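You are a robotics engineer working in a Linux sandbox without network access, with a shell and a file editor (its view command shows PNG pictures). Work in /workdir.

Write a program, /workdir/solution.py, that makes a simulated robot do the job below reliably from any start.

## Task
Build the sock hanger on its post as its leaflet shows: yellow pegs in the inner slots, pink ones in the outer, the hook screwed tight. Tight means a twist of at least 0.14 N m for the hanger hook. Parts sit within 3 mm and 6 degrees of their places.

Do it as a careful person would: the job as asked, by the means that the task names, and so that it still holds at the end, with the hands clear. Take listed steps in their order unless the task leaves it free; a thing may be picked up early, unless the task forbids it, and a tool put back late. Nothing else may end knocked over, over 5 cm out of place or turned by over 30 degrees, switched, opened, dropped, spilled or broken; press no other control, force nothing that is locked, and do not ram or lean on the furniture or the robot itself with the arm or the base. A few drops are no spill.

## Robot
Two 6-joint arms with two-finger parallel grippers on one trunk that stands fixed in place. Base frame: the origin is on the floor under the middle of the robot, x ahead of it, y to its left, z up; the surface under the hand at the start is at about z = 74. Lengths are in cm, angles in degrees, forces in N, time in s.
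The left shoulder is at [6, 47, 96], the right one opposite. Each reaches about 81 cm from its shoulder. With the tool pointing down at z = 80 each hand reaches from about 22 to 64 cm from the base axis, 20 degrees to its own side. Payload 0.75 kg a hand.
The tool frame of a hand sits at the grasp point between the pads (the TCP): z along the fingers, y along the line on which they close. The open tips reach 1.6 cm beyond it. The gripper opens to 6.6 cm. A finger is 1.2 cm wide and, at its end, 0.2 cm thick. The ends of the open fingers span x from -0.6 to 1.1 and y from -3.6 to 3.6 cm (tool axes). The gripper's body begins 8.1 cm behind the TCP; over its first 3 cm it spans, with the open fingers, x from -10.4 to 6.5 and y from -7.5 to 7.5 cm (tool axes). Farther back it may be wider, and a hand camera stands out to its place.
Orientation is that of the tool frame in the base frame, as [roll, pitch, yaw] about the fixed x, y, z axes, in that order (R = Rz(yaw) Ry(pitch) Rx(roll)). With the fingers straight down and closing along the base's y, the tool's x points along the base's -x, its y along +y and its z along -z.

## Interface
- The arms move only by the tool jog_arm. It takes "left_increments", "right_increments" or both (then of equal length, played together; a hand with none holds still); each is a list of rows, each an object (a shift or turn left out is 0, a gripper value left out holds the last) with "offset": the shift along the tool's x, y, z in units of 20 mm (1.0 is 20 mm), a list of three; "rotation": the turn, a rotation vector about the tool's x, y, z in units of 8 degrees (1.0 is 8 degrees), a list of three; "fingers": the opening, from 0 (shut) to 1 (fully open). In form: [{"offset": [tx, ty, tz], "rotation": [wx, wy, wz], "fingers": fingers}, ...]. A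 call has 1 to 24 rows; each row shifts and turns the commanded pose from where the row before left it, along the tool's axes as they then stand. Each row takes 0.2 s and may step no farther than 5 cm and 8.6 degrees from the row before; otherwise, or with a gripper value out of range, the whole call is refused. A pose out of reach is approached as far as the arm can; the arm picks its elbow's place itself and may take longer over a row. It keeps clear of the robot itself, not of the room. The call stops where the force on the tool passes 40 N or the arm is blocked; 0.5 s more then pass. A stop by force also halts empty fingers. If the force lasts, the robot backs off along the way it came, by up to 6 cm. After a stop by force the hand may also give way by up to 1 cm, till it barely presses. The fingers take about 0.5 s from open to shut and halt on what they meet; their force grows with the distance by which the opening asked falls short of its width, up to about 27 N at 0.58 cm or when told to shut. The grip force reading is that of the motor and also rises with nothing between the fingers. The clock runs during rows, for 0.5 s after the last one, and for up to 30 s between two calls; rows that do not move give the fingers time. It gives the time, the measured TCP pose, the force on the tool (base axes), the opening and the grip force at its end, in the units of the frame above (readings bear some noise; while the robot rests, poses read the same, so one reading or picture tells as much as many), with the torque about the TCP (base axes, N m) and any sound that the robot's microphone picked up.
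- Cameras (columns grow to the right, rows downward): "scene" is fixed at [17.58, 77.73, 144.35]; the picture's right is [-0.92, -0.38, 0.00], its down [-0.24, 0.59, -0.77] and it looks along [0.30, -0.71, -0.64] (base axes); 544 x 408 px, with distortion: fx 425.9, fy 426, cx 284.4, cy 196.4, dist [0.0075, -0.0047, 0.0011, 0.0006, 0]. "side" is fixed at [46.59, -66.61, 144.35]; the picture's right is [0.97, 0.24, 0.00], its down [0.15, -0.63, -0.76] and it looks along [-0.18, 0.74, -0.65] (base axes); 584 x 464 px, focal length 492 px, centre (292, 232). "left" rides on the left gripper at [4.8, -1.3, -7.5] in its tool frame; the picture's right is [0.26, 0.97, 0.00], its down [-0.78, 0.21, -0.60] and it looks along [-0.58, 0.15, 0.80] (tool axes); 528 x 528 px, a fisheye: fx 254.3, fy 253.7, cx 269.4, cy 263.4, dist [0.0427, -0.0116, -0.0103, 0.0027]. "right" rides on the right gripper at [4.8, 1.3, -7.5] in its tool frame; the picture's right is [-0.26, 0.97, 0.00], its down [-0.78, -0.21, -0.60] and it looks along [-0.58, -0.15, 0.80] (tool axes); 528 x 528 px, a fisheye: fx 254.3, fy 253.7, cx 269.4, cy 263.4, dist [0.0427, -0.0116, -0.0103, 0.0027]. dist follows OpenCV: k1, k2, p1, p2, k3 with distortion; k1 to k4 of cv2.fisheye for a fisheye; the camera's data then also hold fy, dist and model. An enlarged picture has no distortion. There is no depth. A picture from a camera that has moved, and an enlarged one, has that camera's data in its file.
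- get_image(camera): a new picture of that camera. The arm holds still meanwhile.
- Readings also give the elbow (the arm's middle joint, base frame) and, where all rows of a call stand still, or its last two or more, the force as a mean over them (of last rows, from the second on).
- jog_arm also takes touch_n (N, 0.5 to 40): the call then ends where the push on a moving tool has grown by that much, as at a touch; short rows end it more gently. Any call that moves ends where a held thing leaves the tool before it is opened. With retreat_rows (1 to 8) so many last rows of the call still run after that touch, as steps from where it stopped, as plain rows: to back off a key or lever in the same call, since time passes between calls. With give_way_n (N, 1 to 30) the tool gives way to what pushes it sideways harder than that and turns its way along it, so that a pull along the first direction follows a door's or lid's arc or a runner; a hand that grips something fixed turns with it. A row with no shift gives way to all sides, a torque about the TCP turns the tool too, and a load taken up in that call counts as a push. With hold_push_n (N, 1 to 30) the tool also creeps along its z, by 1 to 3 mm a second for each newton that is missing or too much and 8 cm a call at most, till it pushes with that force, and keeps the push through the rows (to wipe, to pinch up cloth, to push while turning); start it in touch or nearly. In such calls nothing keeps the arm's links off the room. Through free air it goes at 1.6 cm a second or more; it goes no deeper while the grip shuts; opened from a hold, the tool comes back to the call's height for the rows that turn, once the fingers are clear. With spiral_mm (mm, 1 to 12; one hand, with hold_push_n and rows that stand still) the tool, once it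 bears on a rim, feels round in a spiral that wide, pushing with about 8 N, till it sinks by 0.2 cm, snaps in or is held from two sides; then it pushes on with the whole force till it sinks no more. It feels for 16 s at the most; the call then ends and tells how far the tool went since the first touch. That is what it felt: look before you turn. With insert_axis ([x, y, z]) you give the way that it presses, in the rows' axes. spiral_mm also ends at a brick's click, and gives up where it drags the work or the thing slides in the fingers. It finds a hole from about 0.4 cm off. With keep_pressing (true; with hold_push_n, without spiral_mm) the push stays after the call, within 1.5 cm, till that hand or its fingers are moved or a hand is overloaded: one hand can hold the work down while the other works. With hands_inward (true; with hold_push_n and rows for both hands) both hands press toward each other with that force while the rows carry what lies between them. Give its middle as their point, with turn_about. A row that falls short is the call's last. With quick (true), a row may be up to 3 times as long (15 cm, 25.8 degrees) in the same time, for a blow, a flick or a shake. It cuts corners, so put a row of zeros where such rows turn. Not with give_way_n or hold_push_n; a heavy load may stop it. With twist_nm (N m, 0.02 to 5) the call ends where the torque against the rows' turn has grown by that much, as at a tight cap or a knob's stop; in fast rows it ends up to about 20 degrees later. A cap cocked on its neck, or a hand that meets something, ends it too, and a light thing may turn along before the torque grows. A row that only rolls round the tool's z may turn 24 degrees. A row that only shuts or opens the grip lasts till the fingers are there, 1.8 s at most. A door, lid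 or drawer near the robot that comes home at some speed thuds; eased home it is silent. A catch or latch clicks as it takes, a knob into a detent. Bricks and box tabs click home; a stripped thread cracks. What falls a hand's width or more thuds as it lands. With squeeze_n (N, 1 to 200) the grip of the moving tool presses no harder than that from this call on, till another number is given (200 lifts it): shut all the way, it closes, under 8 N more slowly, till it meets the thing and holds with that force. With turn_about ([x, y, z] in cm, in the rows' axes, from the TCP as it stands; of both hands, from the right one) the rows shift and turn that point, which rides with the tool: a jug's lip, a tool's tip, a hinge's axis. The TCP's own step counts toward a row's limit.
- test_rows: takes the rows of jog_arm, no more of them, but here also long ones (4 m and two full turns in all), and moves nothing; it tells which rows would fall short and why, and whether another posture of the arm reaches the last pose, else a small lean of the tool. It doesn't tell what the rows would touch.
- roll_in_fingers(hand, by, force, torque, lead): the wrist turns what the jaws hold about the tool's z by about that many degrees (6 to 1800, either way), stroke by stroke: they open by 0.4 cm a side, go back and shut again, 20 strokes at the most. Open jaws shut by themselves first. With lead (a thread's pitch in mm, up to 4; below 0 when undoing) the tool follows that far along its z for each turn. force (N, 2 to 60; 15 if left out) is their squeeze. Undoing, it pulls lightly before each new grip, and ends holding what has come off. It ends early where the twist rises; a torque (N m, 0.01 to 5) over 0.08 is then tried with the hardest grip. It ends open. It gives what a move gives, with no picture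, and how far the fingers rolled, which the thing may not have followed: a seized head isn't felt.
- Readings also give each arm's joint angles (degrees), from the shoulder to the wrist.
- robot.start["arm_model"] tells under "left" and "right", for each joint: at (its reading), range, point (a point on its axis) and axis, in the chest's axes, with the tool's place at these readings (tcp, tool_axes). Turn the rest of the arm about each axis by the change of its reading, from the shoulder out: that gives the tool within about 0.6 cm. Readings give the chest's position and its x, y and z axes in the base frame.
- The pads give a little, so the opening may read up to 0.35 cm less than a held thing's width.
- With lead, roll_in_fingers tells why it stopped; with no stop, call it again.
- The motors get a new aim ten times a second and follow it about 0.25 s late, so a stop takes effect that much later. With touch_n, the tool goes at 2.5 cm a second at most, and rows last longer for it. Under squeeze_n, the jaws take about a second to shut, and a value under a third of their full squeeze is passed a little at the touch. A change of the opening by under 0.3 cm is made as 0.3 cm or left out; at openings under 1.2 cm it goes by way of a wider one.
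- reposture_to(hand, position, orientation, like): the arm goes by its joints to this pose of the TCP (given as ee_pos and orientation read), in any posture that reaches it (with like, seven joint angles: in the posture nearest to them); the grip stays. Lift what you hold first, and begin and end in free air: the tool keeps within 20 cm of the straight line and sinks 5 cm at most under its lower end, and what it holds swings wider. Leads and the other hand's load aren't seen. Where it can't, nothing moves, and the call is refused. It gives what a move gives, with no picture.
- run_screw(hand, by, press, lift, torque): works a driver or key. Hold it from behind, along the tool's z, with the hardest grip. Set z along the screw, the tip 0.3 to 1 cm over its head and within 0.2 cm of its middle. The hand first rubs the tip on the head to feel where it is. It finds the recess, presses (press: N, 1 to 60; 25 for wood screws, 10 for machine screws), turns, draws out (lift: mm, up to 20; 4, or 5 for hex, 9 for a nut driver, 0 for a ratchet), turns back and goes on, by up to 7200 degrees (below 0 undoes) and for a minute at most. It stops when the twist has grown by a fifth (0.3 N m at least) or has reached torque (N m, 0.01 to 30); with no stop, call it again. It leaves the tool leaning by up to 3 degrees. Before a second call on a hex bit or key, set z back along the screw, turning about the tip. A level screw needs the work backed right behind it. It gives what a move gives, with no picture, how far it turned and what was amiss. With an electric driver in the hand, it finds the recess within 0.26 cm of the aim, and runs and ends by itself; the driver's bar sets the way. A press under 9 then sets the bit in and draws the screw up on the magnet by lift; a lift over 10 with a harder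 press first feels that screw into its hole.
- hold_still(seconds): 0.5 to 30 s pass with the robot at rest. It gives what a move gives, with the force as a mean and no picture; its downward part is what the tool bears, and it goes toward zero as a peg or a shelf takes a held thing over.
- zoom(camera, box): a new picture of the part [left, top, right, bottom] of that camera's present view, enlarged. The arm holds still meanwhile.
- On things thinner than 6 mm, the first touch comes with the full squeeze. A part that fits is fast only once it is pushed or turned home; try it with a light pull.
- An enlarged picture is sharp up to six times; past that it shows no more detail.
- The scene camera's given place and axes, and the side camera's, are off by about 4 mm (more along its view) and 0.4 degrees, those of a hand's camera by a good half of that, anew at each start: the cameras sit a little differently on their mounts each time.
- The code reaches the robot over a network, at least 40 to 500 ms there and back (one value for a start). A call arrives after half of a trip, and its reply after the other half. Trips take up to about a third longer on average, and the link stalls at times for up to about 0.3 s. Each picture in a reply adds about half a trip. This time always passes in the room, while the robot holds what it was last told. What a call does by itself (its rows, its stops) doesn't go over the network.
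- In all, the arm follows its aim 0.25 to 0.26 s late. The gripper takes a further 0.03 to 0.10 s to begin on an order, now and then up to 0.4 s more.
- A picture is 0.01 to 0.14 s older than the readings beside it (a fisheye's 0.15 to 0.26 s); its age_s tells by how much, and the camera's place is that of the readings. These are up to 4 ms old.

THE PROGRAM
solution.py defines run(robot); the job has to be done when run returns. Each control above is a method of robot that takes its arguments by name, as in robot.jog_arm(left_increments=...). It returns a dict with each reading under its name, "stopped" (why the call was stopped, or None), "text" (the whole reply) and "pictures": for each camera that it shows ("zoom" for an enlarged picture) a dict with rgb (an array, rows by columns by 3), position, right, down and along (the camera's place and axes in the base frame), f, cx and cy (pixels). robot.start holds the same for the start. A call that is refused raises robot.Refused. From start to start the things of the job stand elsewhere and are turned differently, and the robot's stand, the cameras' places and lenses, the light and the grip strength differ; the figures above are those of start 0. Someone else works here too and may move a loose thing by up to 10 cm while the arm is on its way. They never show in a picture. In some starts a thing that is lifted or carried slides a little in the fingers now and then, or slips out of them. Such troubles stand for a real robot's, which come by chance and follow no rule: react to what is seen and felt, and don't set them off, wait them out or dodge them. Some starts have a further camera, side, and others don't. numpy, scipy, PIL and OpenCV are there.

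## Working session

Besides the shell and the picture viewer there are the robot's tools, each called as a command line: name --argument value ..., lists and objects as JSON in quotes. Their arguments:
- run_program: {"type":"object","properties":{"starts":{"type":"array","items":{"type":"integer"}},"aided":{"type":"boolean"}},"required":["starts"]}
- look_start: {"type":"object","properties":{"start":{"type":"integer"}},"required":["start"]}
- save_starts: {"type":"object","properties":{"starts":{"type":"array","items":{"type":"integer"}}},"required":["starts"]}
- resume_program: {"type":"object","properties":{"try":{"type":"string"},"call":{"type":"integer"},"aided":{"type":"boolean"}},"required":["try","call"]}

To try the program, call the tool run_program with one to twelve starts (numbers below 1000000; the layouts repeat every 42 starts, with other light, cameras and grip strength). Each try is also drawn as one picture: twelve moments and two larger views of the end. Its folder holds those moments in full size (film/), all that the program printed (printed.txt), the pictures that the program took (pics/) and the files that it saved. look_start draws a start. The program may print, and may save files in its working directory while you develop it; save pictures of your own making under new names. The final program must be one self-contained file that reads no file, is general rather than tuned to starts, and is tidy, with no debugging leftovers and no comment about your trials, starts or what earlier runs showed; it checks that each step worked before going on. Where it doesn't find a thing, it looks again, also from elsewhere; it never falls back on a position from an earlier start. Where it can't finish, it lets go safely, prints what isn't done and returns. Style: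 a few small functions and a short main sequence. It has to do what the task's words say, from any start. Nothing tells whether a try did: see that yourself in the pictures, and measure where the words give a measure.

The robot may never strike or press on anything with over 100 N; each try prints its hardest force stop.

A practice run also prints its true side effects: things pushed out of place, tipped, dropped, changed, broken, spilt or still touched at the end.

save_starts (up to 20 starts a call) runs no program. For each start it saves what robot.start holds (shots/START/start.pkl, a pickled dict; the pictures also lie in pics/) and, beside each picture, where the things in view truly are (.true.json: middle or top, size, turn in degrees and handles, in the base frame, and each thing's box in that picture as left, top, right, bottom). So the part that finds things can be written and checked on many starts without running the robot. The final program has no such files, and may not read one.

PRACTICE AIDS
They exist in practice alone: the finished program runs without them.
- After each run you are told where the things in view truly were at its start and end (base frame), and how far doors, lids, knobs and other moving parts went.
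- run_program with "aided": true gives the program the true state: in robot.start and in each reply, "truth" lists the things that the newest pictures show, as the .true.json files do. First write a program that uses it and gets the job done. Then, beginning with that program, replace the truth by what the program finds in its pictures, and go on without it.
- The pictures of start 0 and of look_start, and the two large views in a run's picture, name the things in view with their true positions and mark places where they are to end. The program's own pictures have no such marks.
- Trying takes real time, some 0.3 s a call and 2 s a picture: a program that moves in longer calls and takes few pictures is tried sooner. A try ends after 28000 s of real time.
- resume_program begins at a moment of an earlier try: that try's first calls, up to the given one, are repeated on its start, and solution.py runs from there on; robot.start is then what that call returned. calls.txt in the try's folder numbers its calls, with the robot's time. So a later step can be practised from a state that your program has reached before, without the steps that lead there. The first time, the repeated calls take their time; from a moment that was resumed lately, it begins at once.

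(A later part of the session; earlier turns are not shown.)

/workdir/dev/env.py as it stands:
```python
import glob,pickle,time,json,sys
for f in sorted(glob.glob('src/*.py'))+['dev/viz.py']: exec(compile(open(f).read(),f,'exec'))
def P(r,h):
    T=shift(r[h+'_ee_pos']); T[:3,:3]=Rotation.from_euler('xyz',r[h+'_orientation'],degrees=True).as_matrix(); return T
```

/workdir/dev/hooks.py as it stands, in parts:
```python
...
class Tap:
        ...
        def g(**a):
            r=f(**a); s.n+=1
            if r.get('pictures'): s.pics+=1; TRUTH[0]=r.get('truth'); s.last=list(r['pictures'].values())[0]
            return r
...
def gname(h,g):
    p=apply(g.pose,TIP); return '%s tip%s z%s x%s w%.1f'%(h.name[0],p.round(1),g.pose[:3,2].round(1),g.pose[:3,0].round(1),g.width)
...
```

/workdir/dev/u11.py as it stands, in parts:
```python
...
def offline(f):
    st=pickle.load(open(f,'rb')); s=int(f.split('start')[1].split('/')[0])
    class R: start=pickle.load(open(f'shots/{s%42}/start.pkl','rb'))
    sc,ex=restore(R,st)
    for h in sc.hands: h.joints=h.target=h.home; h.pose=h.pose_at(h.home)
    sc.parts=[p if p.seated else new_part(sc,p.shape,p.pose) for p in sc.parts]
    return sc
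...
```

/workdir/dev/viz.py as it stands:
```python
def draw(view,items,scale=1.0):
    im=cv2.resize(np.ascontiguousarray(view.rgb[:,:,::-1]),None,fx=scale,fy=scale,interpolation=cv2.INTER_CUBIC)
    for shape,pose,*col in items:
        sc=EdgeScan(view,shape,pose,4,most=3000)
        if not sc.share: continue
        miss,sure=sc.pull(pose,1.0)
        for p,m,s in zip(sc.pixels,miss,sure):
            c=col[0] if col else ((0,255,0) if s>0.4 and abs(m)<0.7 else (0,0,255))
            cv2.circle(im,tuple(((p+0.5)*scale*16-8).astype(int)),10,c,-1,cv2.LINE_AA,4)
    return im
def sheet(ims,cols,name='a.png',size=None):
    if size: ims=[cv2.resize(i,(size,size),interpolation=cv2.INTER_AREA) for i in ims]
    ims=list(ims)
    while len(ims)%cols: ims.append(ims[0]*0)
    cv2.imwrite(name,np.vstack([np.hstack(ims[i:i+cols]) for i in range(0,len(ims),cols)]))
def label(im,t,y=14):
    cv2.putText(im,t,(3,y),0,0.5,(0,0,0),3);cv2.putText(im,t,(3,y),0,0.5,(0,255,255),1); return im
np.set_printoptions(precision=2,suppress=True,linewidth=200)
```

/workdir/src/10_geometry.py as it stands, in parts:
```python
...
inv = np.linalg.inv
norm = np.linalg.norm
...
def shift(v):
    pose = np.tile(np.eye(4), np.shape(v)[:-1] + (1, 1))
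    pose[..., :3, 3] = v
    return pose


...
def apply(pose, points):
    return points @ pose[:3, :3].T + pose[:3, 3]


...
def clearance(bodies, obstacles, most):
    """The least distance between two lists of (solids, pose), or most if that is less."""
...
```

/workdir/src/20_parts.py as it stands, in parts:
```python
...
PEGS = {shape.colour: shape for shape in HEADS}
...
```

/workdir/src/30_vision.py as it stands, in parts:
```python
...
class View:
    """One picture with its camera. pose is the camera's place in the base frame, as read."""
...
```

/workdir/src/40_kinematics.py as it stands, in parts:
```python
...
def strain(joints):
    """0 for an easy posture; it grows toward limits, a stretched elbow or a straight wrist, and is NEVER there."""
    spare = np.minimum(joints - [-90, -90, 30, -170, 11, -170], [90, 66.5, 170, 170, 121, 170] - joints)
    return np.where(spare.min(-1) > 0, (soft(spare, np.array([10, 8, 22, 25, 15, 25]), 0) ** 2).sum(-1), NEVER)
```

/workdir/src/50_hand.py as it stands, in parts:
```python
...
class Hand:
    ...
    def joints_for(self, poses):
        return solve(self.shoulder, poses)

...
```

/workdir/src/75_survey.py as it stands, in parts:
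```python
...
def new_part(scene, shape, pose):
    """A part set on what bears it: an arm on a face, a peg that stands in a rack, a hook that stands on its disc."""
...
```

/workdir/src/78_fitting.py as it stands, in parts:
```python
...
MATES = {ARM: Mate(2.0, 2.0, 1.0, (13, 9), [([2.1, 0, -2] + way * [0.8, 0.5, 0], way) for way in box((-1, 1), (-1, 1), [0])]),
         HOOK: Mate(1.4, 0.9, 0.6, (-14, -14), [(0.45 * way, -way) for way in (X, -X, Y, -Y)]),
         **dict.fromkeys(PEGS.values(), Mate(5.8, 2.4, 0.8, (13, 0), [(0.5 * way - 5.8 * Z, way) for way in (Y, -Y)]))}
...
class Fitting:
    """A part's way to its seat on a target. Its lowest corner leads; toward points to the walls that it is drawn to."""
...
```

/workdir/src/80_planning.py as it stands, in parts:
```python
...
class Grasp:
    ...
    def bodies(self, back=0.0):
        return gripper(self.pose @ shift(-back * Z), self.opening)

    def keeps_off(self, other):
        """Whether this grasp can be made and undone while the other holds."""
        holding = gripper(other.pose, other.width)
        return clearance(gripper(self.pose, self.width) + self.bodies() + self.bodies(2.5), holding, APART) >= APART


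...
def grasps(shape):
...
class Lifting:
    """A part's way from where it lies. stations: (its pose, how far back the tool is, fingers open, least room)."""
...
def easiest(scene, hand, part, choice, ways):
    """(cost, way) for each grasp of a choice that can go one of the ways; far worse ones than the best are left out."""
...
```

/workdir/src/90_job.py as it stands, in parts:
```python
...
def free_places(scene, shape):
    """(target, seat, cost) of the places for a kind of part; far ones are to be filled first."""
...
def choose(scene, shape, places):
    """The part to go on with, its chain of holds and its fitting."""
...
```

```bash
cd /workdir && cat > dev/off.py <<'EOF'
exec(open('dev/u11.py').read().split("if __name__")[0])
def views(run): return pickle.load(open(run+'/views.pkl','rb'))
def load(d):
    v=View({**d['pic'],'rgb':cv2.imdecode(d['jpg'],1)}); v.pose=d['pose']; return v
EOF
cat > dev/w1.py <<'EOF'
exec(open('dev/off.py').read())
sc=offline('runs/034_start5/state_551.pkl'); D=views('runs/034_start5')
d=[d for d in D if abs(d['t']-1238.2)<0.1][-1]
shape=PEGS['yellow']; part=[p for p in sc.parts if p.shape is shape and not p.seated][0]
places=free_places(sc,shape)
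print(sc.hub.pose[:3,3])
p,chain,f=choose(sc,shape,places)
h=sc.hands[0]; h.held=part; h.grasp=copy.copy(chain[1][1]); print(gname(h,h.grasp))
h.grasp.pose=inv(d['fits'][0][1])@inv(d['mount']); print(gname(h,h.grasp))
ways=[Fitting(sc,h,*pl,MATES[shape],e) for pl in places for e in MATES[shape].entries]
things=sc.things([part])
for w in ways:
    tool=h.grasp.pose@shift(-0.5*Z)
    out=[]
    for pose,back,wide,least in w.stations:
        j=h.joints_for(pose@tool@shift(-back*Z)); out.append((j.round(),round(float(strain(j)),1),round(float(clearance(h.bodies(j,h.grasp.opening if wide else h.grasp.width),things,2)),2)))
    print(out)
print(sum(g.keeps_off(h.grasp) and h.grasp.keeps_off(g) for g in grasps(shape) if g.risk<0.5), sum(g.keeps_off(chain[1][1]) and chain[1][1].keeps_off(g) for g in grasps(shape) if g.risk<0.5))
h.held=None
d=D[217]; part.pose=new_part(sc,shape,d['pose']@d['fits'][0][1]).pose; print(part.pose)
for h in sc.hands:
    r=easiest(sc,h,part,grasps(shape),[Lifting(part)]); print(h.name,len(r),[(gname(h,g),round(c,1)) for g,(c,_) in list(r.items())[:8]])
EOF
python dev/w1.py
```

```text
[45.57  1.54 84.47]
STEP choose PEGS['yellow'] [45.6 -34.6 79.] | r tip[0. 0.1 0.6] z[0. -0.9 -0.4] x[0. -0.4 0.9] w2.2 > l tip[0. 0.1 -2.5] z[0. 0.7 -0.7] x[0. -0.7 -0.7] w1.5 | cost 4.1 seat [51. 7.1 83.2] entry [0. 1. 0.] cpu 4.4
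l tip[ 0.   0.1 -2.5] z[ 0.   0.7 -0.7] x[ 0.  -0.7 -0.7] w1.5
l tip[ 0.   0.3 -2.8] z[ 0.   0.7 -0.7] x[-0.1 -0.7 -0.7] w1.5
[(array([ -43.,   74.,   11.,    6.,  141., -170.]), inf, 2.0), (array([ -43.,   70.,   11.,    5.,  132., -171.]), inf, 2.0), (array([ -43.,   67.,   11.,    5.,  135., -171.]), inf, 2.0), (array([ -43.,   72.,   11.,    6.,  143., -170.]), inf, 2.0)]
[(array([ -43.,   74.,   11.,    6.,  141., -170.]), inf, 2.0), (array([ -43.,   76.,   11.,    9.,  152., -168.]), inf, 2.0), (array([ -43.,   74.,   11.,    9.,  154., -167.]), inf, 2.0), (array([ -43.,   72.,   11.,    6.,  143., -170.]), inf, 2.0)]
[(array([-39.,  30.,  96., -38.,  11.,  45.]), inf, 0.67), (array([-40.,  33.,  79.,  -9.,  35.,  16.]), 0.0, 1.96), (array([-40.,  29.,  78.,  -9.,  40.,  15.]), 0.0, 2.0), (array([-38.,  21., 103., -37.,  12.,  44.]), 0.9, 2.0)]
[(array([-39.,  30.,  96., -38.,  11.,  45.]), inf, 0.67), (array([ -39.,   27.,  106., -147.,   14.,  154.]), 0.8, 2.0), (array([ -38.,   21.,  108., -136.,   12.,  143.]), 0.9, 2.0), (array([-38.,  21., 103., -37.,  12.,  44.]), 0.9, 2.0)]
0 4
[[-0.17 -0.1   0.98 53.12]
 [ 0.98 -0.02  0.17 17.11]
 [-0.    1.    0.1  75.95]
 [ 0.    0.    0.    1.  ]]
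left 0 []
right 0 []
```

```bash
cd /workdir && ls runs/034_start10 | grep -v state_; ls runs/034_start10/film | head -20; cat runs/034_start10/printed.txt | head; python - <<'EOF'
import pickle
D=pickle.load(open('runs/034_start10/views.pkl','rb'))
for t in D[-1]['truth']: print({k:v for k,v in t.items() if k not in('box',)})
EOF
```

```text
calls.txt
film
film.png
log.txt
pics
printed.txt
solution.py
views.pkl
00_0s.png
01_40s.png
02_97s.png
03_143s.png
04_248s.png
05_370s.png
06_577s.png
07_795s.png
08_982s.png
09_1150s.png
10_1422s.png
11_1647s.png
4144 cpu 382 real 3626
{'name': 'hanger arm', 'centre': [49.3, -4.8, 84.0], 'size': [13.7, 2.2, 3.0], 'yaw': -138.0, 'tilt': 0, 'foot_top_z': [82.5, 85.5]}
{'name': 'hanger arm', 'centre': [49.4, 6.4, 84.0], 'size': [13.7, 2.2, 3.0], 'yaw': 137.0, 'tilt': 0, 'foot_top_z': [82.5, 85.5]}
{'name': 'hanger arm', 'centre': [61.3, 6.3, 84.0], 'size': [13.7, 2.2, 3.0], 'yaw': 43.0, 'tilt': 0, 'foot_top_z': [82.5, 85.5]}
{'name': 'hanger arm', 'centre': [60.8, -5.3, 84.0], 'size': [13.7, 2.2, 3.0], 'yaw': -48.0, 'tilt': 0, 'foot_top_z': [82.5, 85.5]}
{'name': 'yellow peg', 'centre': [49.7, 6.1, 83.2], 'size': [2.2, 1.4, 7.0], 'yaw': -43.0, 'tilt': 0, 'foot_top_z': [79.7, 86.7]}
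{'name': 'yellow peg', 'centre': [60.6, -5.1, 83.2], 'size': [2.2, 1.4, 7.0], 'yaw': -48.0, 'tilt': 0, 'foot_top_z': [79.7, 86.7]}
{'name': 'yellow peg', 'centre': [49.6, -4.6, 83.2], 'size': [2.2, 1.4, 7.0], 'yaw': 43.0, 'tilt': 0, 'foot_top_z': [79.7, 86.7]}
{'name': 'yellow peg', 'centre': [61.1, 6.0, 83.2], 'size': [2.2, 1.4, 7.0], 'yaw': 43.0, 'tilt': 0, 'foot_top_z': [79.7, 86.7]}
{'name': 'pink peg', 'centre': [45.7, 9.8, 83.2], 'size': [2.2, 1.4, 7.0], 'yaw': -40.0, 'tilt': 0, 'foot_top_z': [79.7, 86.7]}
{'name': 'pink peg', 'centre': [64.9, 9.7, 83.2], 'size': [2.2, 1.4, 7.0], 'yaw': 43.0, 'tilt': 0, 'foot_top_z': [79.7, 86.7]}
{'name': 'pink peg', 'centre': [64.1, -9.1, 83.2], 'size': [2.2, 1.4, 7.0], 'yaw': -48.0, 'tilt': 0, 'foot_top_z': [79.7, 86.7]}
{'name': 'pink peg', 'centre': [45.6, -8.1, 83.2], 'size': [2.2, 1.4, 7.0], 'yaw': -138.0, 'tilt': 0, 'foot_top_z': [79.7, 86.7]}
{'name': 'hanger hook', 'centre': [55.3, 0.7, 90.6], 'size': [5.6, 5.6, 10.2], 'yaw': 143.0, 'tilt': 0, 'foot_top_z': [85.5, 95.7]}
{'name': 'hanger hub', 'centre': [55.3, 0.7, 83.4], 'size': [7.2, 7.2, 7.0], 'yaw': -46.0, 'tilt': 0, 'foot_top_z': [79.9, 86.9]}
{'name': 'sock hanger board', 'centre': [55.8, 0.7, 77.8], 'size': [82.0, 33.6, 7.6], 'yaw': -90.0, 'tilt': 0, 'foot_top_z': [74.0, 81.6]}
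{'name': 'sock hanger leaflet', 'centre': [86.6, -4.1, 87.3], 'size': [42.0, 19.3, 26.5], 'yaw': -83.0, 'tilt': 0, 'foot_top_z': [74.0, 100.5]}
```

View /workdir/runs/034_start10/film.png

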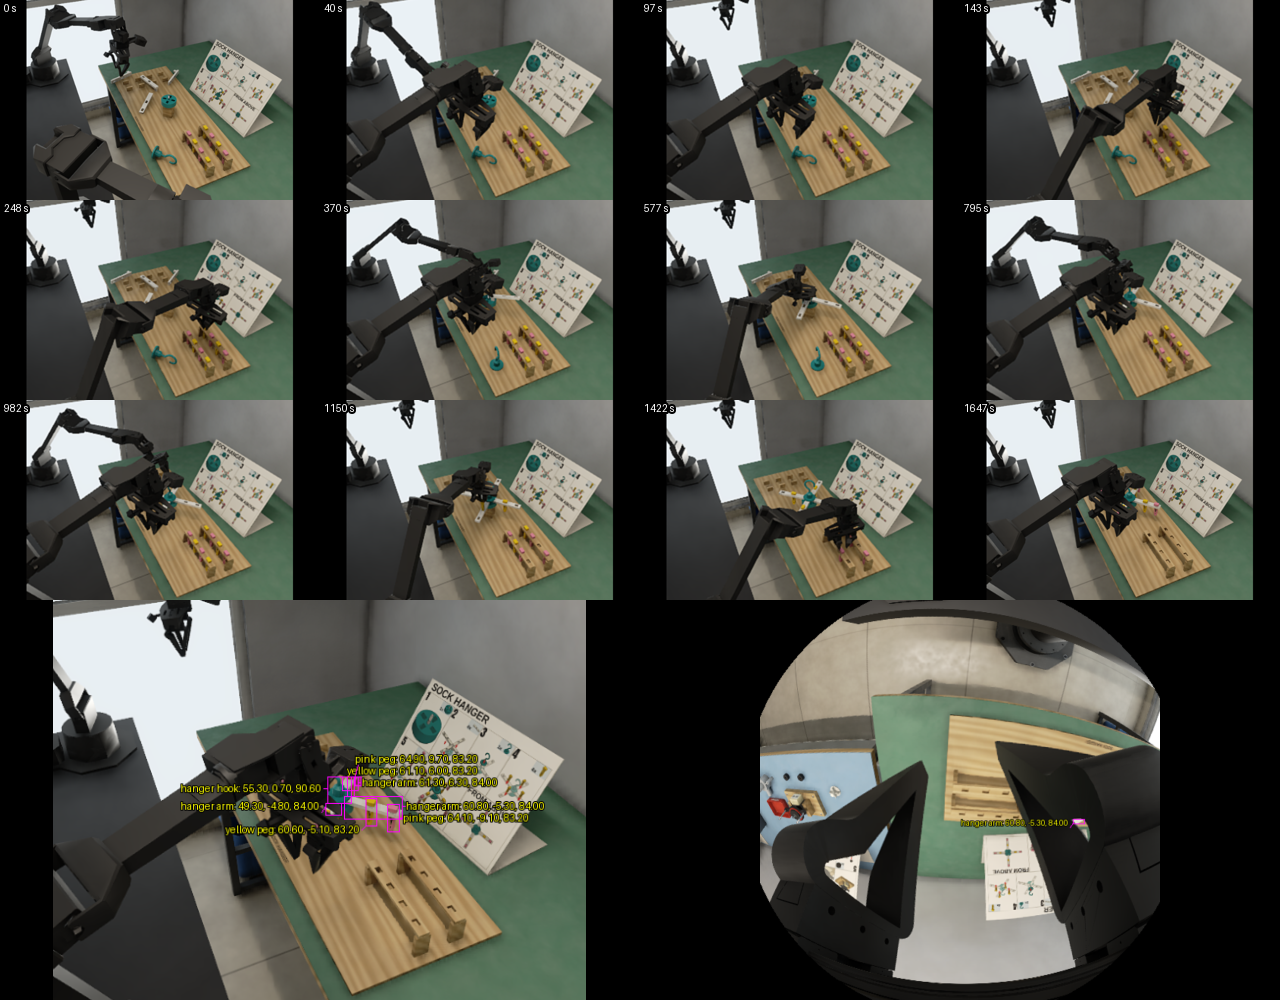

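```bash
cd /workdir && cat > dev/endcheck.py <<'EOF'
import pickle,sys,glob,numpy as np,re
for r in sys.argv[1:]:
  for f in sorted(glob.glob(r+'/views.pkl')):
    D=pickle.load(open(f,'rb')); T=D[-1]['truth'] or []
    hub=[t for t in T if 'hub' in t['name']]
    if not hub: continue
    hub=hub[0]; c=np.array(hub['centre']); out=[]
    for name,R in(('hanger arm',8.15),('pink peg',13.2)):
        o=[]
        for t in T:
            if t['name']==name and t['centre'][2]>82.8:
                d=np.array(t['centre'])-c; a=(np.degrees(np.arctan2(d[1],d[0]))-hub['yaw']+45)%90-45
                o.append('%.2f(%+.0f)'%(np.radians(a)*R,(t['yaw']-hub['yaw']+45)%90-45))
        out.append(' '.join(o))
    print(f.split('/')[1],hub['yaw'],hub['tilt'],' | '.join(out))
EOF
python dev/endcheck.py 'runs/034*'
```

```text
034_start0 -45.0 3 -0.00(+0) -0.07(+0) -0.00(+0) | 
034_start10 -46.0 0 -0.21(-2) 0.28(+3) -0.14(-1) -0.21(-2) | 0.58(+6) -0.20(-1) -0.48(-2) -0.41(-2)
034_start17 -47.0 2 0.07(+0) -0.49(-4) 0.21(+2) -0.14(-1) | 
034_start2 -43.0 0 -0.36(-3) -0.14(-2) -0.00(+0) -0.14(-1) | -0.18(-1) 0.10(+0) -0.60(-2) -0.39(-2)
034_start24 -44.0 0 0.07(+1) 0.21(+2) 0.21(+2) -0.21(-2) | -0.44(-2) 0.34(+2) 0.47(+2) 0.12(+3)
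034_start26 -43.0 0 -0.28(-3) 0.28(+2) -0.21(-2) -0.14(+0) | -0.04(+0) -0.32(-2) 0.46(+2) -0.46(-3)
034_start40 -45.0 0 -0.28(-2) -0.21(-2) 0.21(+2) -0.35(-3) | -0.49(-2) -0.43(-2) 0.35(+2) -0.57(-3)
034_start5 -43.0 0 -0.00(+0) -0.21(-2) -0.00(+0) 0.07(+0) | 
034_start8 -45.0 0 -0.21(-1) -0.07(+0) 0.35(+2) 0.28(+3) | -0.28(-1) 0.57(+3) 0.50(+2) -0.14(+0)
```

```bash
cd /workdir && cat > dev/yaws.py <<'EOF'
import pickle,sys,glob,numpy as np,re
r=sys.argv[1]; D=pickle.load(open(r+'/views.pkl','rb')); t0=float(sys.argv[2]); t1=float(sys.argv[3])
L={}
for l in open(r+'/log.txt'):
    if ' FIT ' in l or 'STEP inspect' in l or 'STEP stroke' in l: L[float(l.split()[0])]=re.sub(r' +',' ',l[6:].split('goal')[0]).strip()[:90]
last=None
for d in D:
    if not t0<=d['t']<=t1: continue
    T=d['truth'] or []; hub=[t for t in T if 'hub' in t['name']]; bd=[t for t in T if 'board' in t['name']]
    if not hub: continue
    hub=hub[0]; c=np.array(hub['centre']); o=['  .']*4
    for t in T:
        if t['name']=='hanger arm' and t['centre'][2]>82.8:
            v=np.array(t['centre'])-c; k=int((np.degrees(np.arctan2(v[1],v[0]))+90)%360//90); o[k]='%+3.0f'%((t['yaw']-hub['yaw']+45)%90-45)
    s='hub %s %d tilt %d | %s | %s'%(hub['centre'][:2],hub['yaw'],hub['tilt'],' '.join(o),L.get(round(d['t'],1),''))
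    if s!=last and round(d['t'],1) in L: print('%6.1f'%d['t'],s)
    last=s
EOF
python dev/yaws.py runs/034_start40 900 1900
```

```text
 924.9 hub [50.2, -3.9] -45 tilt 0 |  +0  +0  +0  +0 | FIT past [-0.3] h 0.35 rot [-14.3 -0.3 -0.2] F [1.5, 1.4, 1.5]
 929.7 hub [50.2, -3.9] -45 tilt 1 |  +0  +0  +0  +0 | FIT past [0.13] h -0.44 rot [-15.2 -0.7 -0.1] F [1.4, 0.1, 1.1]
 936.5 hub [50.2, -3.9] -45 tilt 1 |  +0  +0  +0  +0 | FIT past [0.08] h -0.94 rot [0.1 0.4 0.1] F [-4.9, -5.5, -0.2]
 939.2 hub [50.2, -4.0] -45 tilt 1 |  +0  +0  +0  +0 | FIT past [0.07] h -0.93 rot [0. 0.1 0.4] F [-4.6, -5.0, -1.4]
 944.7 hub [50.2, -4.0] -45 tilt 0 |  +0  +0  +0  +0 | STEP inspect 0.3694222307278287 cpu 0.7
 965.9 hub [50.2, -3.9] -46 tilt 0 |  +0  +0  +0  +0 | STEP stroke False cpu 0.5
 990.2 hub [50.2, -4.0] -45 tilt 0 |  +0  +0  +0  +0 | STEP stroke False cpu 0.6
1017.4 hub [50.2, -3.9] -46 tilt 0 |  +0  +0  +0  +0 | STEP stroke False cpu 0.6
1045.4 hub [50.2, -4.0] -47 tilt 0 |  +0  +0  +0  +0 | STEP stroke False cpu 0.6
1073.8 hub [50.2, -3.9] -46 tilt 0 |  +0  +0  +0  +0 | STEP stroke False cpu 0.7
1102.1 hub [50.2, -4.0] -46 tilt 0 |  +0  -1  -1  +0 | STEP stroke False cpu 0.8
1126.1 hub [50.2, -4.0] -47 tilt 0 |  +1  +0  +0  +0 | STEP stroke False cpu 0.5
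1193.2 hub [50.2, -4.0] -47 tilt 0 |  +0  +0  -1  +0 | FIT past [-0.31] h 0.76 rot [-13.8 0.4 -0.4] F [0.8, 0.0, 2.5]
1198.3 hub [50.1, -4.0] -48 tilt 0 |  +0  +0  +0  +0 | FIT past [-0.19] h -0.59 rot [-13.3 0.4 0.3] F [6.9, 5.7, -0.4]
1198.3 hub [50.1, -4.0] -48 tilt 0 |  -1  +0  +0  +0 | FIT past [-0.19] h -0.59 rot [-13.3 0.4 0.3] F [6.9, 5.7, -0.4]
1201.2 hub [50.1, -4.0] -48 tilt 1 |  -2  +0  +0  +0 | FIT past [-0.18] h -0.49 rot [-15. 0.1 1.6] F [5.9, 4.8, -2.0]
1204.2 hub [50.1, -4.0] -48 tilt 1 |  -3  +0  +0  +0 | FIT past [-0.37] h -0.69 rot [-21.4 -0.6 -1. ] F [6.3, 3.2, -1.3]
1211.8 hub [50.1, -4.0] -47 tilt 1 |  -4  -1  -1  -1 | FIT past [-0.14] h -0.92 rot [-0.9 0.5 -0.2] F [-4.6, -2.9, -0.8]
1214.6 hub [50.1, -4.0] -47 tilt 0 |  -4  -1  -1  -1 | FIT past [-0.38] h -1.89 rot [-3.6 -0.1 0.4] F [-0.9, -1.3, 1.1]
1220.4 hub [50.1, -4.0] -47 tilt 0 |  -3  -1  -1  +0 | STEP inspect -0.016815895622163346 cpu 1.3
1266.9 hub [50.0, -4.0] -47 tilt 0 |  -3  -1  -1  -1 | FIT past [-0.36] h 0.61 rot [13. -0.6 -0.6] F [4.2, 6.3, 0.4]
1272.1 hub [50.0, -4.0] -48 tilt 0 |  -3  +0  +0  +0 | FIT past [0.07] h -0.37 rot [13.1 1.3 -0.1] F [-2.6, -4.7, -1.7]
1278.3 hub [49.9, -4.0] -46 tilt 2 |  -3  -1  -1  -1 | FIT past [0.01] h -1.26 rot [-0.5 -1.3 -1.3] F [2.3, 1.8, 0.5]
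1281.5 hub [49.9, -4.1] -45 tilt 4 |  -3  -1  -1  -1 | FIT past [-0.17] h -1.97 rot [ 0.7 1.9 -1.5] F [5.8, 5.2, -0.1]
1287.0 hub [50.0, -3.9] -45 tilt 0 |  -3  -1  -1  +0 | STEP inspect -0.17912989990279282 cpu 1.5
1319.1 hub [50.0, -3.9] -45 tilt 0 |  -3  -1  -1  +0 | FIT past [-0.36] h 0.79 rot [-13.4 0.5 -1.5] F [-0.3, 0.2, 2.6]
1324.2 hub [50.0, -4.0] -43 tilt 0 |  -3  +0  +0  +0 | FIT past [-0.28] h -0.69 rot [-14.7 1. -4. ] F [4.6, 6.6, -0.4]
1327.5 hub [50.0, -4.0] -43 tilt 1 |  -3  +0  +4  +0 | FIT past [-0.23] h -0.58 rot [-13.8 0.7 -2.8] F [4.8, 6.5, -0.6]
1331.1 hub [50.0, -4.0] -43 tilt 1 |  -3  +0  +4  +0 | FIT past [-0.25] h -0.51 rot [-19.8 -0.1 -0.1] F [4.0, 7.1, -0.9]
1337.8 hub [50.0, -4.0] -43 tilt 0 |  -3  +0  +4  +0 | FIT past [-0.24] h -1.11 rot [-4. 0.4 -0.3] F [-3.8, -4.2, 0.1]
1341.0 hub [50.0, -4.0] -43 tilt 0 |  -3  +0  +4  +0 | FIT past [-0.24] h -2.24 rot [-1.3 0.3 -0.6] F [-5.5, -5.9, -0.5]
1346.5 hub [50.0, -4.0] -43 tilt 0 |  -3  +0  +3  +0 | STEP inspect -0.11902234800595135 cpu 1.4
1420.2 hub [49.8, -4.0] -43 tilt 0 |  -3  -1  +3  +0 | FIT past [-0.4] h 0.44 rot [-14. -0.5 -0. ] F [2.3, -1.7, 1.2]
1425.4 hub [49.8, -4.0] -45 tilt 0 |  -3  -1  +3  +0 | FIT past [-0.25] h -0.78 rot [-12.8 1.8 2.9] F [-7.0, 6.2, -0.4]
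1428.7 hub [49.9, -4.1] -48 tilt 1 |  -3  -2  +3  +0 | FIT past [-0.19] h -0.90 rot [-14. -2.1 2.3] F [-9.0, 6.8, 1.1]
1432.3 hub [50.0, -4.1] -48 tilt 3 |  -2  -3  +3  +0 | FIT past [-0.22] h -0.78 rot [-16.6 -0. 2.1] F [1.9, -0.9, 4.8]
1432.3 hub [50.0, -4.1] -47 tilt 3 |  -3  -4  +2  -1 | FIT past [-0.22] h -0.78 rot [-16.6 -0. 2.1] F [1.9, -0.9, 4.8]
1437.3 hub [50.0, -4.0] -46 tilt 3 |  -3  -4  +2  -1 | FIT past [-0.43] h -1.61 rot [-8.2 2. -1.7] F [7.2, -4.3, -0.8]
1440.3 hub [49.9, -4.0] -47 tilt 2 |  -2  -3  +3  +0 | FIT past [-0.26] h -2.90 rot [-2.8 -0.7 -0.3] F [4.5, -2.8, -2.5]
1446.4 hub [49.8, -4.1] -45 tilt 0 |  -3  -3  +2  +0 | STEP inspect 0.06865499602979153 cpu 1.7
1492.0 hub [49.8, -4.1] -45 tilt 0 |  -3  -3  +2  +0 | FIT past [-0.37] h 0.79 rot [-14. -0.1 -0.6] F [0.7, 0.7, 1.9]
1497.1 hub [49.8, -4.1] -47 tilt 2 |  -2  -3  +3  +0 | FIT past [-0.11] h -0.76 rot [-12. 0.9 -0.2] F [7.1, 3.2, -0.4]
1502.4 hub [49.8, -4.0] -48 tilt 0 |  -3  -3  +3  +0 | FIT past [-0.06] h -1.54 rot [-3.1 0. 0.9] F [-6.9, -2.9, -0.4]
1505.6 hub [49.8, -4.0] -48 tilt 0 |  -3  -3  +3  +0 | FIT past [0.12] h -2.65 rot [ 0.8 0.1 -0.2] F [-5.8, -3.5, -1.7]
1511.2 hub [49.8, -4.0] -47 tilt 0 |  -3  -3  +2  -1 | STEP inspect 0.24085423596890898 cpu 1.5
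1549.7 hub [49.8, -4.0] -47 tilt 0 |  -3  -3  +2  -1 | FIT past [-0.34] h 0.70 rot [-12.3 -0.6 -0.1] F [0.4, 0.2, 1.7]
1554.8 hub [49.8, -4.0] -47 tilt 1 |  -3  -3  +2  -1 | FIT past [-0.18] h -1.00 rot [-13.2 0.8 -1. ] F [-2.6, -4.0, -0.2]
1557.8 hub [49.8, -4.0] -47 tilt 1 |  -3  -3  +2  -1 | FIT past [-0.17] h -1.03 rot [-13.1 0.5 -0.8] F [4.2, 3.6, -0.4]
1560.7 hub [49.8, -4.0] -47 tilt 1 |  -3  -3  +2  -1 | FIT past [-0.13] h -0.98 rot [-13.2 -0.1 -1.1] F [3.9, 3.2, 0.8]
1567.4 hub [49.8, -4.0] -47 tilt 0 |  -2  -3  +3  -2 | FIT past [-0.2] h -1.93 rot [-1.7 -1.3 1.9] F [3.2, 3.9, -1.2]
1570.3 hub [49.8, -4.0] -47 tilt 0 |  -3  -3  +3  -2 | FIT past [-5.94] h -3.68 rot [-37.8 0.2 -0.1] F [-2.6, -4.9, -0.7]
1589.1 hub [49.8, -4.0] -47 tilt 0 |  -3  -3  +3  -2 | STEP inspect 0.22432588215039928 cpu 1.5
1629.9 hub [49.8, -4.0] -47 tilt 0 |  -3  -3  +3  -2 | FIT past [-0.31] h 0.67 rot [-12.9 0.3 0.4] F [-3.3, -6.2, -0.3]
1634.9 hub [49.6, -4.2] -45 tilt 3 |  -3  -3  +2  -2 | FIT past [-0.35] h -1.10 rot [-10. 0.6 -3.8] F [4.0, 7.9, -1.1]
1639.0 hub [49.6, -4.2] -45 tilt 4 |  -2  -3  +6  -2 | FIT past [-0.26] h -0.99 rot [-12. 0.6 -2.6] F [6.4, 7.7, -0.2]
1642.7 hub [49.6, -4.3] -44 tilt 5 |  -2  -3  +7  -2 | FIT past [-0.16] h -0.89 rot [-13.4 0.6 -2.1] F [7.5, 10.7, -0.9]
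1648.6 hub [49.7, -4.1] -43 tilt 1 |  -3  -3  +5  -2 | FIT past [-0.15] h -1.08 rot [-7.7 -1.4 0.2] F [-2.0, -3.7, -0.1]
1652.1 hub [49.7, -4.1] -43 tilt 1 |  -3  -3  +5  -2 | FIT past [-0.56] h -2.13 rot [-7.8 -0. 0.5] F [-2.9, -5.2, -0.2]
1657.8 hub [49.7, -4.1] -44 tilt 0 |  -3  -3  +3  -2 | STEP inspect -0.0059171517845229005 cpu 1.3
1728.7 hub [49.7, -4.1] -44 tilt 0 |  -3  -3  +3  -2 | FIT past [-0.51] h 0.59 rot [13.1 -0.3 -1. ] F [-4.0, 2.3, 1.1]
1754.4 hub [49.7, -4.1] -43 tilt 1 |  -3  -3  +2  -2 | FIT past [0.22] h -0.64 rot [14.7 -0.9 0.5] F [4.7, -3.9, -2.4]
1754.4 hub [49.7, -4.1] -43 tilt 1 |  -3  -3  +3  -2 | FIT past [0.22] h -0.64 rot [14.7 -0.9 0.5] F [4.7, -3.9, -2.4]
1758.9 hub [49.7, -4.1] -44 tilt 1 |  -2  -2  +3  -2 | FIT past [-0.54] h -2.15 rot [ 5.6 -2.8 -4.2] F [-0.2, 0.8, -2.2]
1758.9 hub [49.7, -4.1] -45 tilt 0 |  -3  -2  +3  -2 | FIT past [-0.54] h -2.15 rot [ 5.6 -2.8 -4.2] F [-0.2, 0.8, -2.2]
1781.9 hub [49.7, -4.1] -43 tilt 0 |  -3  -2  +3  -2 | FIT past [-0.05] h -2.74 rot [ 0. -0.2 -0.4] F [1.9, 0.1, -1.8]
1781.9 hub [49.7, -4.1] -43 tilt 1 |  -3  -2  +2  -2 | FIT past [-0.05] h -2.74 rot [ 0. -0.2 -0.4] F [1.9, 0.1, -1.8]
1793.2 hub [49.7, -4.1] -45 tilt 0 |  -3  -2  +2  -2 | STEP inspect 0.1898076063322085 cpu 1.1
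```

```bash
cd /workdir && cat > dev/w2.py <<'EOF'
exec(open('dev/env.py').read())
for r in sorted(glob.glob('runs/034*')):
    D=pickle.load(open(r+'/views.pkl','rb')); E={}
    hy=[t['yaw'] for d in D for t in d['truth'] or [] if 'hub' in t['name']]
    by=[t['yaw'] for d in D for t in d['truth'] or [] if 'board' in t['name']]
    hooked=False
    for d in D:
        hooked|=any('hook' in t['name'] and t['centre'][2]>90 and t['centre'][2]<91 for t in d['truth'] or [])
        for s,p,m,sh,_ in d['fits']:
            T=d['pose']@p
            if s=='ARM' and hooked and m>0.6:
                c=apply(T,ARM.middle); ts=[t for t in d['truth'] if t['name']=='hanger arm']
                if not ts: continue
                t=min(ts,key=lambda t:norm(c-t['centre'])); yaw=np.degrees(np.arctan2(T[1,0],T[0,0]))
                E.setdefault((d['hand'][0],int((yaw+90)%360//90)),[]).append((yaw-t['yaw']+45)%90-45)
    print(r[9:],'hub0',hy[0],np.percentile(hy,[0,3,97,100]),'board',by[0],by[-1],' '.join('%s%d %.1f±%.1f'%(*k,np.mean(v),np.std(v)) for k,v in sorted(E.items())))
EOF
python dev/w2.py; python dev/yaws.py runs/034_start40 300 920 | cut -c1-110 | head -50
```

```text
start0 hub0 -45.0 [-45. -45. -45. -45.] board -90.0 -90.0 
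start10 hub0 -45.0 [-48. -47. -43. -43.] board -90.0 -90.0 l1 0.4±0.4 r0 0.8±0.6 r2 -0.8±0.8 r3 -0.2±0.3
start17 hub0 -45.0 [-48. -48. -43. -43.] board -90.0 -90.0 l1 0.5±0.7 r0 -0.3±0.4 r2 -0.4±0.2 r3 -0.0±0.3
start2 hub0 -45.0 [-47. -47. -43. -43.] board -90.0 -90.0 l1 -0.1±0.6 r0 -0.1±0.4 r2 -0.2±0.3 r3 0.0±0.3
start21 hub0 -45.0 [-45. -45. -45. -45.] board -90.0 -90.0 
start24 hub0 -45.0 [-47. -47. -43. -42.] board -90.0 -90.0 l1 -0.4±0.6 l2 0.2±0.6 r0 0.5±0.6 r2 0.1±0.5 r3 0.5±0.3
start26 hub0 -45.0 [-48. -47. -43. -43.] board -90.0 -90.0 l1 0.6±0.8 r0 0.1±0.5 r2 -0.1±0.2 r3 -0.2±0.3
start40 hub0 -45.0 [-48. -48. -43. -43.] board -90.0 -90.0 l1 0.8±0.7 r0 0.6±0.6 r2 -0.4±0.6 r3 0.5±0.3
start5 hub0 -45.0 [-48. -47. -43. -43.] board -90.0 -90.0 r0 0.5±0.4 r2 0.7±0.2 r3 0.5±0.3
start8 hub0 -45.0 [-48. -47. -43. -43.] board -90.0 -90.0 l1 -1.3±0.9 r0 -0.2±0.5 r2 -1.1±0.6 r3 0.0±0.2
 387.9 hub [50.2, -4.0] -45 tilt 0 |   .  +1   .   . | FIT past [-0.24 -0.32] h 0.52 rot [12.8 9. -0.2] F [1.8
 393.3 hub [50.4, -3.9] -45 tilt 4 |   .  +1   .   . | FIT past [ 0.17 -0.13] h -0.67 rot [11.7 5.7 0.6] F [-6
 396.4 hub [50.4, -3.9] -45 tilt 4 |   .  +2   .   . | FIT past [ 0.03 -0.19] h -0.62 rot [12.1 9. 0.7] F [-8.
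 399.2 hub [50.4, -3.9] -45 tilt 5 |   .  +2   .   . | FIT past [ 0.08 -0.14] h -0.62 rot [12.9 9.1 1.2] F [-1
 406.0 hub [50.4, -3.9] -45 tilt 4 |   .  +0   .   . | FIT past [ 0.16 -0.03] h -1.76 rot [0.1 2.7 0.3] F [4.2
 410.0 hub [50.4, -3.9] -45 tilt 3 |   .  +0   .   . | FIT past [ 0.2 -0.03] h -1.99 rot [-0. -0.4 0.3] F [3.2
 410.0 hub [50.3, -3.9] -45 tilt 3 |   .  +0   .   . | FIT past [ 0.2 -0.03] h -1.99 rot [-0. -0.4 0.3] F [3.2
 415.7 hub [50.3, -3.9] -45 tilt 3 |   .  +0   .   . | STEP inspect 0.024735301869083237 cpu 0.8
 589.6 hub [50.3, -3.9] -45 tilt 3 |   .  +0   .  +1 | FIT past [-0.38 -0.36] h 0.39 rot [13.2 8.1 -0.2] F [-2
 595.0 hub [50.1, -4.1] -45 tilt 3 |   .  +0   .  +1 | FIT past [-0.47 -0.21] h -0.03 rot [12.4 5.7 0.7] F [4.
 598.5 hub [50.0, -4.1] -45 tilt 4 |   .  +0   .  +1 | FIT past [-0.1 -0. ] h -0.52 rot [12.7 9.8 -0.3] F [8.3
 603.8 hub [50.1, -4.1] -45 tilt 4 |   .  +0   .  +0 | FIT past [-0.01 0.07] h -1.75 rot [ 0.2 0.5 -0. ] F [-3
 606.4 hub [50.1, -4.0] -45 tilt 3 |   .  +0   .  +0 | FIT past [-0.08 0.1 ] h -2.00 rot [0.7 0.6 0. ] F [-8.2
 612.0 hub [50.2, -3.9] -45 tilt 0 |   .  +0   .  +0 | STEP inspect 0.07272365068662756 cpu 1.0
 720.6 hub [50.2, -3.9] -45 tilt 0 |   .  +0  +1  +0 | FIT past [-0.59 -0.5 ] h 0.62 rot [13.5 9.2 -0. ] F [-0
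 724.5 hub [50.2, -3.9] -45 tilt 0 |   .  +0  +1  +0 | FIT past [-0.35 -0.32] h 0.37 rot [13.1 8.8 0.2] F [3.5
 729.9 hub [50.1, -3.8] -45 tilt 4 |   .  +0  +1  +0 | FIT past [ 0.08 -0.07] h -0.32 rot [13.2 6.7 0.1] F [6.
 735.0 hub [50.1, -3.8] -45 tilt 3 |   .  +0  +0  +0 | FIT past [0.07 0.06] h -1.36 rot [-1.3 0.5 0.2] F [-4.0
 737.8 hub [50.2, -3.9] -45 tilt 2 |   .  +0  +0  +0 | FIT past [0.03 0.03] h -1.94 rot [-0.3 2.3 0.1] F [-4.2
 737.8 hub [50.2, -4.0] -45 tilt 1 |   .  +0  +0  +0 | FIT past [0.03 0.03] h -1.94 rot [-0.3 2.3 0.1] F [-4.2
 743.9 hub [50.1, -3.9] -45 tilt 3 |   .  +0  +0  +0 | STEP inspect 0.2575571736357549 cpu 0.8
 862.2 hub [50.1, -3.9] -45 tilt 3 |  -1  +0  +0  +0 | FIT past [-0.25 -0.29] h 0.76 rot [13.5 -9.2 -0.1] F [-
 867.8 hub [50.1, -3.8] -45 tilt 4 |  -1  +0  +0  +0 | FIT past [-0.04 -0.07] h -0.47 rot [ 12.4 -11.3 -1.1] F
 867.8 hub [50.1, -3.8] -45 tilt 5 |  -1  +0  +0  +0 | FIT past [-0.04 -0.07] h -0.47 rot [ 12.4 -11.3 -1.1] F
 873.1 hub [50.1, -3.8] -45 tilt 4 |  +1  +0  +0  +0 | FIT past [-0.07 0.02] h -1.36 rot [-0.5 1.8 0.5] F [-2.
 876.1 hub [50.2, -3.9] -45 tilt 0 |  +0  +0  +0  +0 | FIT past [-0.07 -0.05] h -2.01 rot [ 0.2 -2.7 0.4] F [3
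 881.6 hub [50.2, -3.9] -45 tilt 0 |  +0  +0  +0  +0 | STEP inspect 0.06730266347593306 cpu 0.8
```

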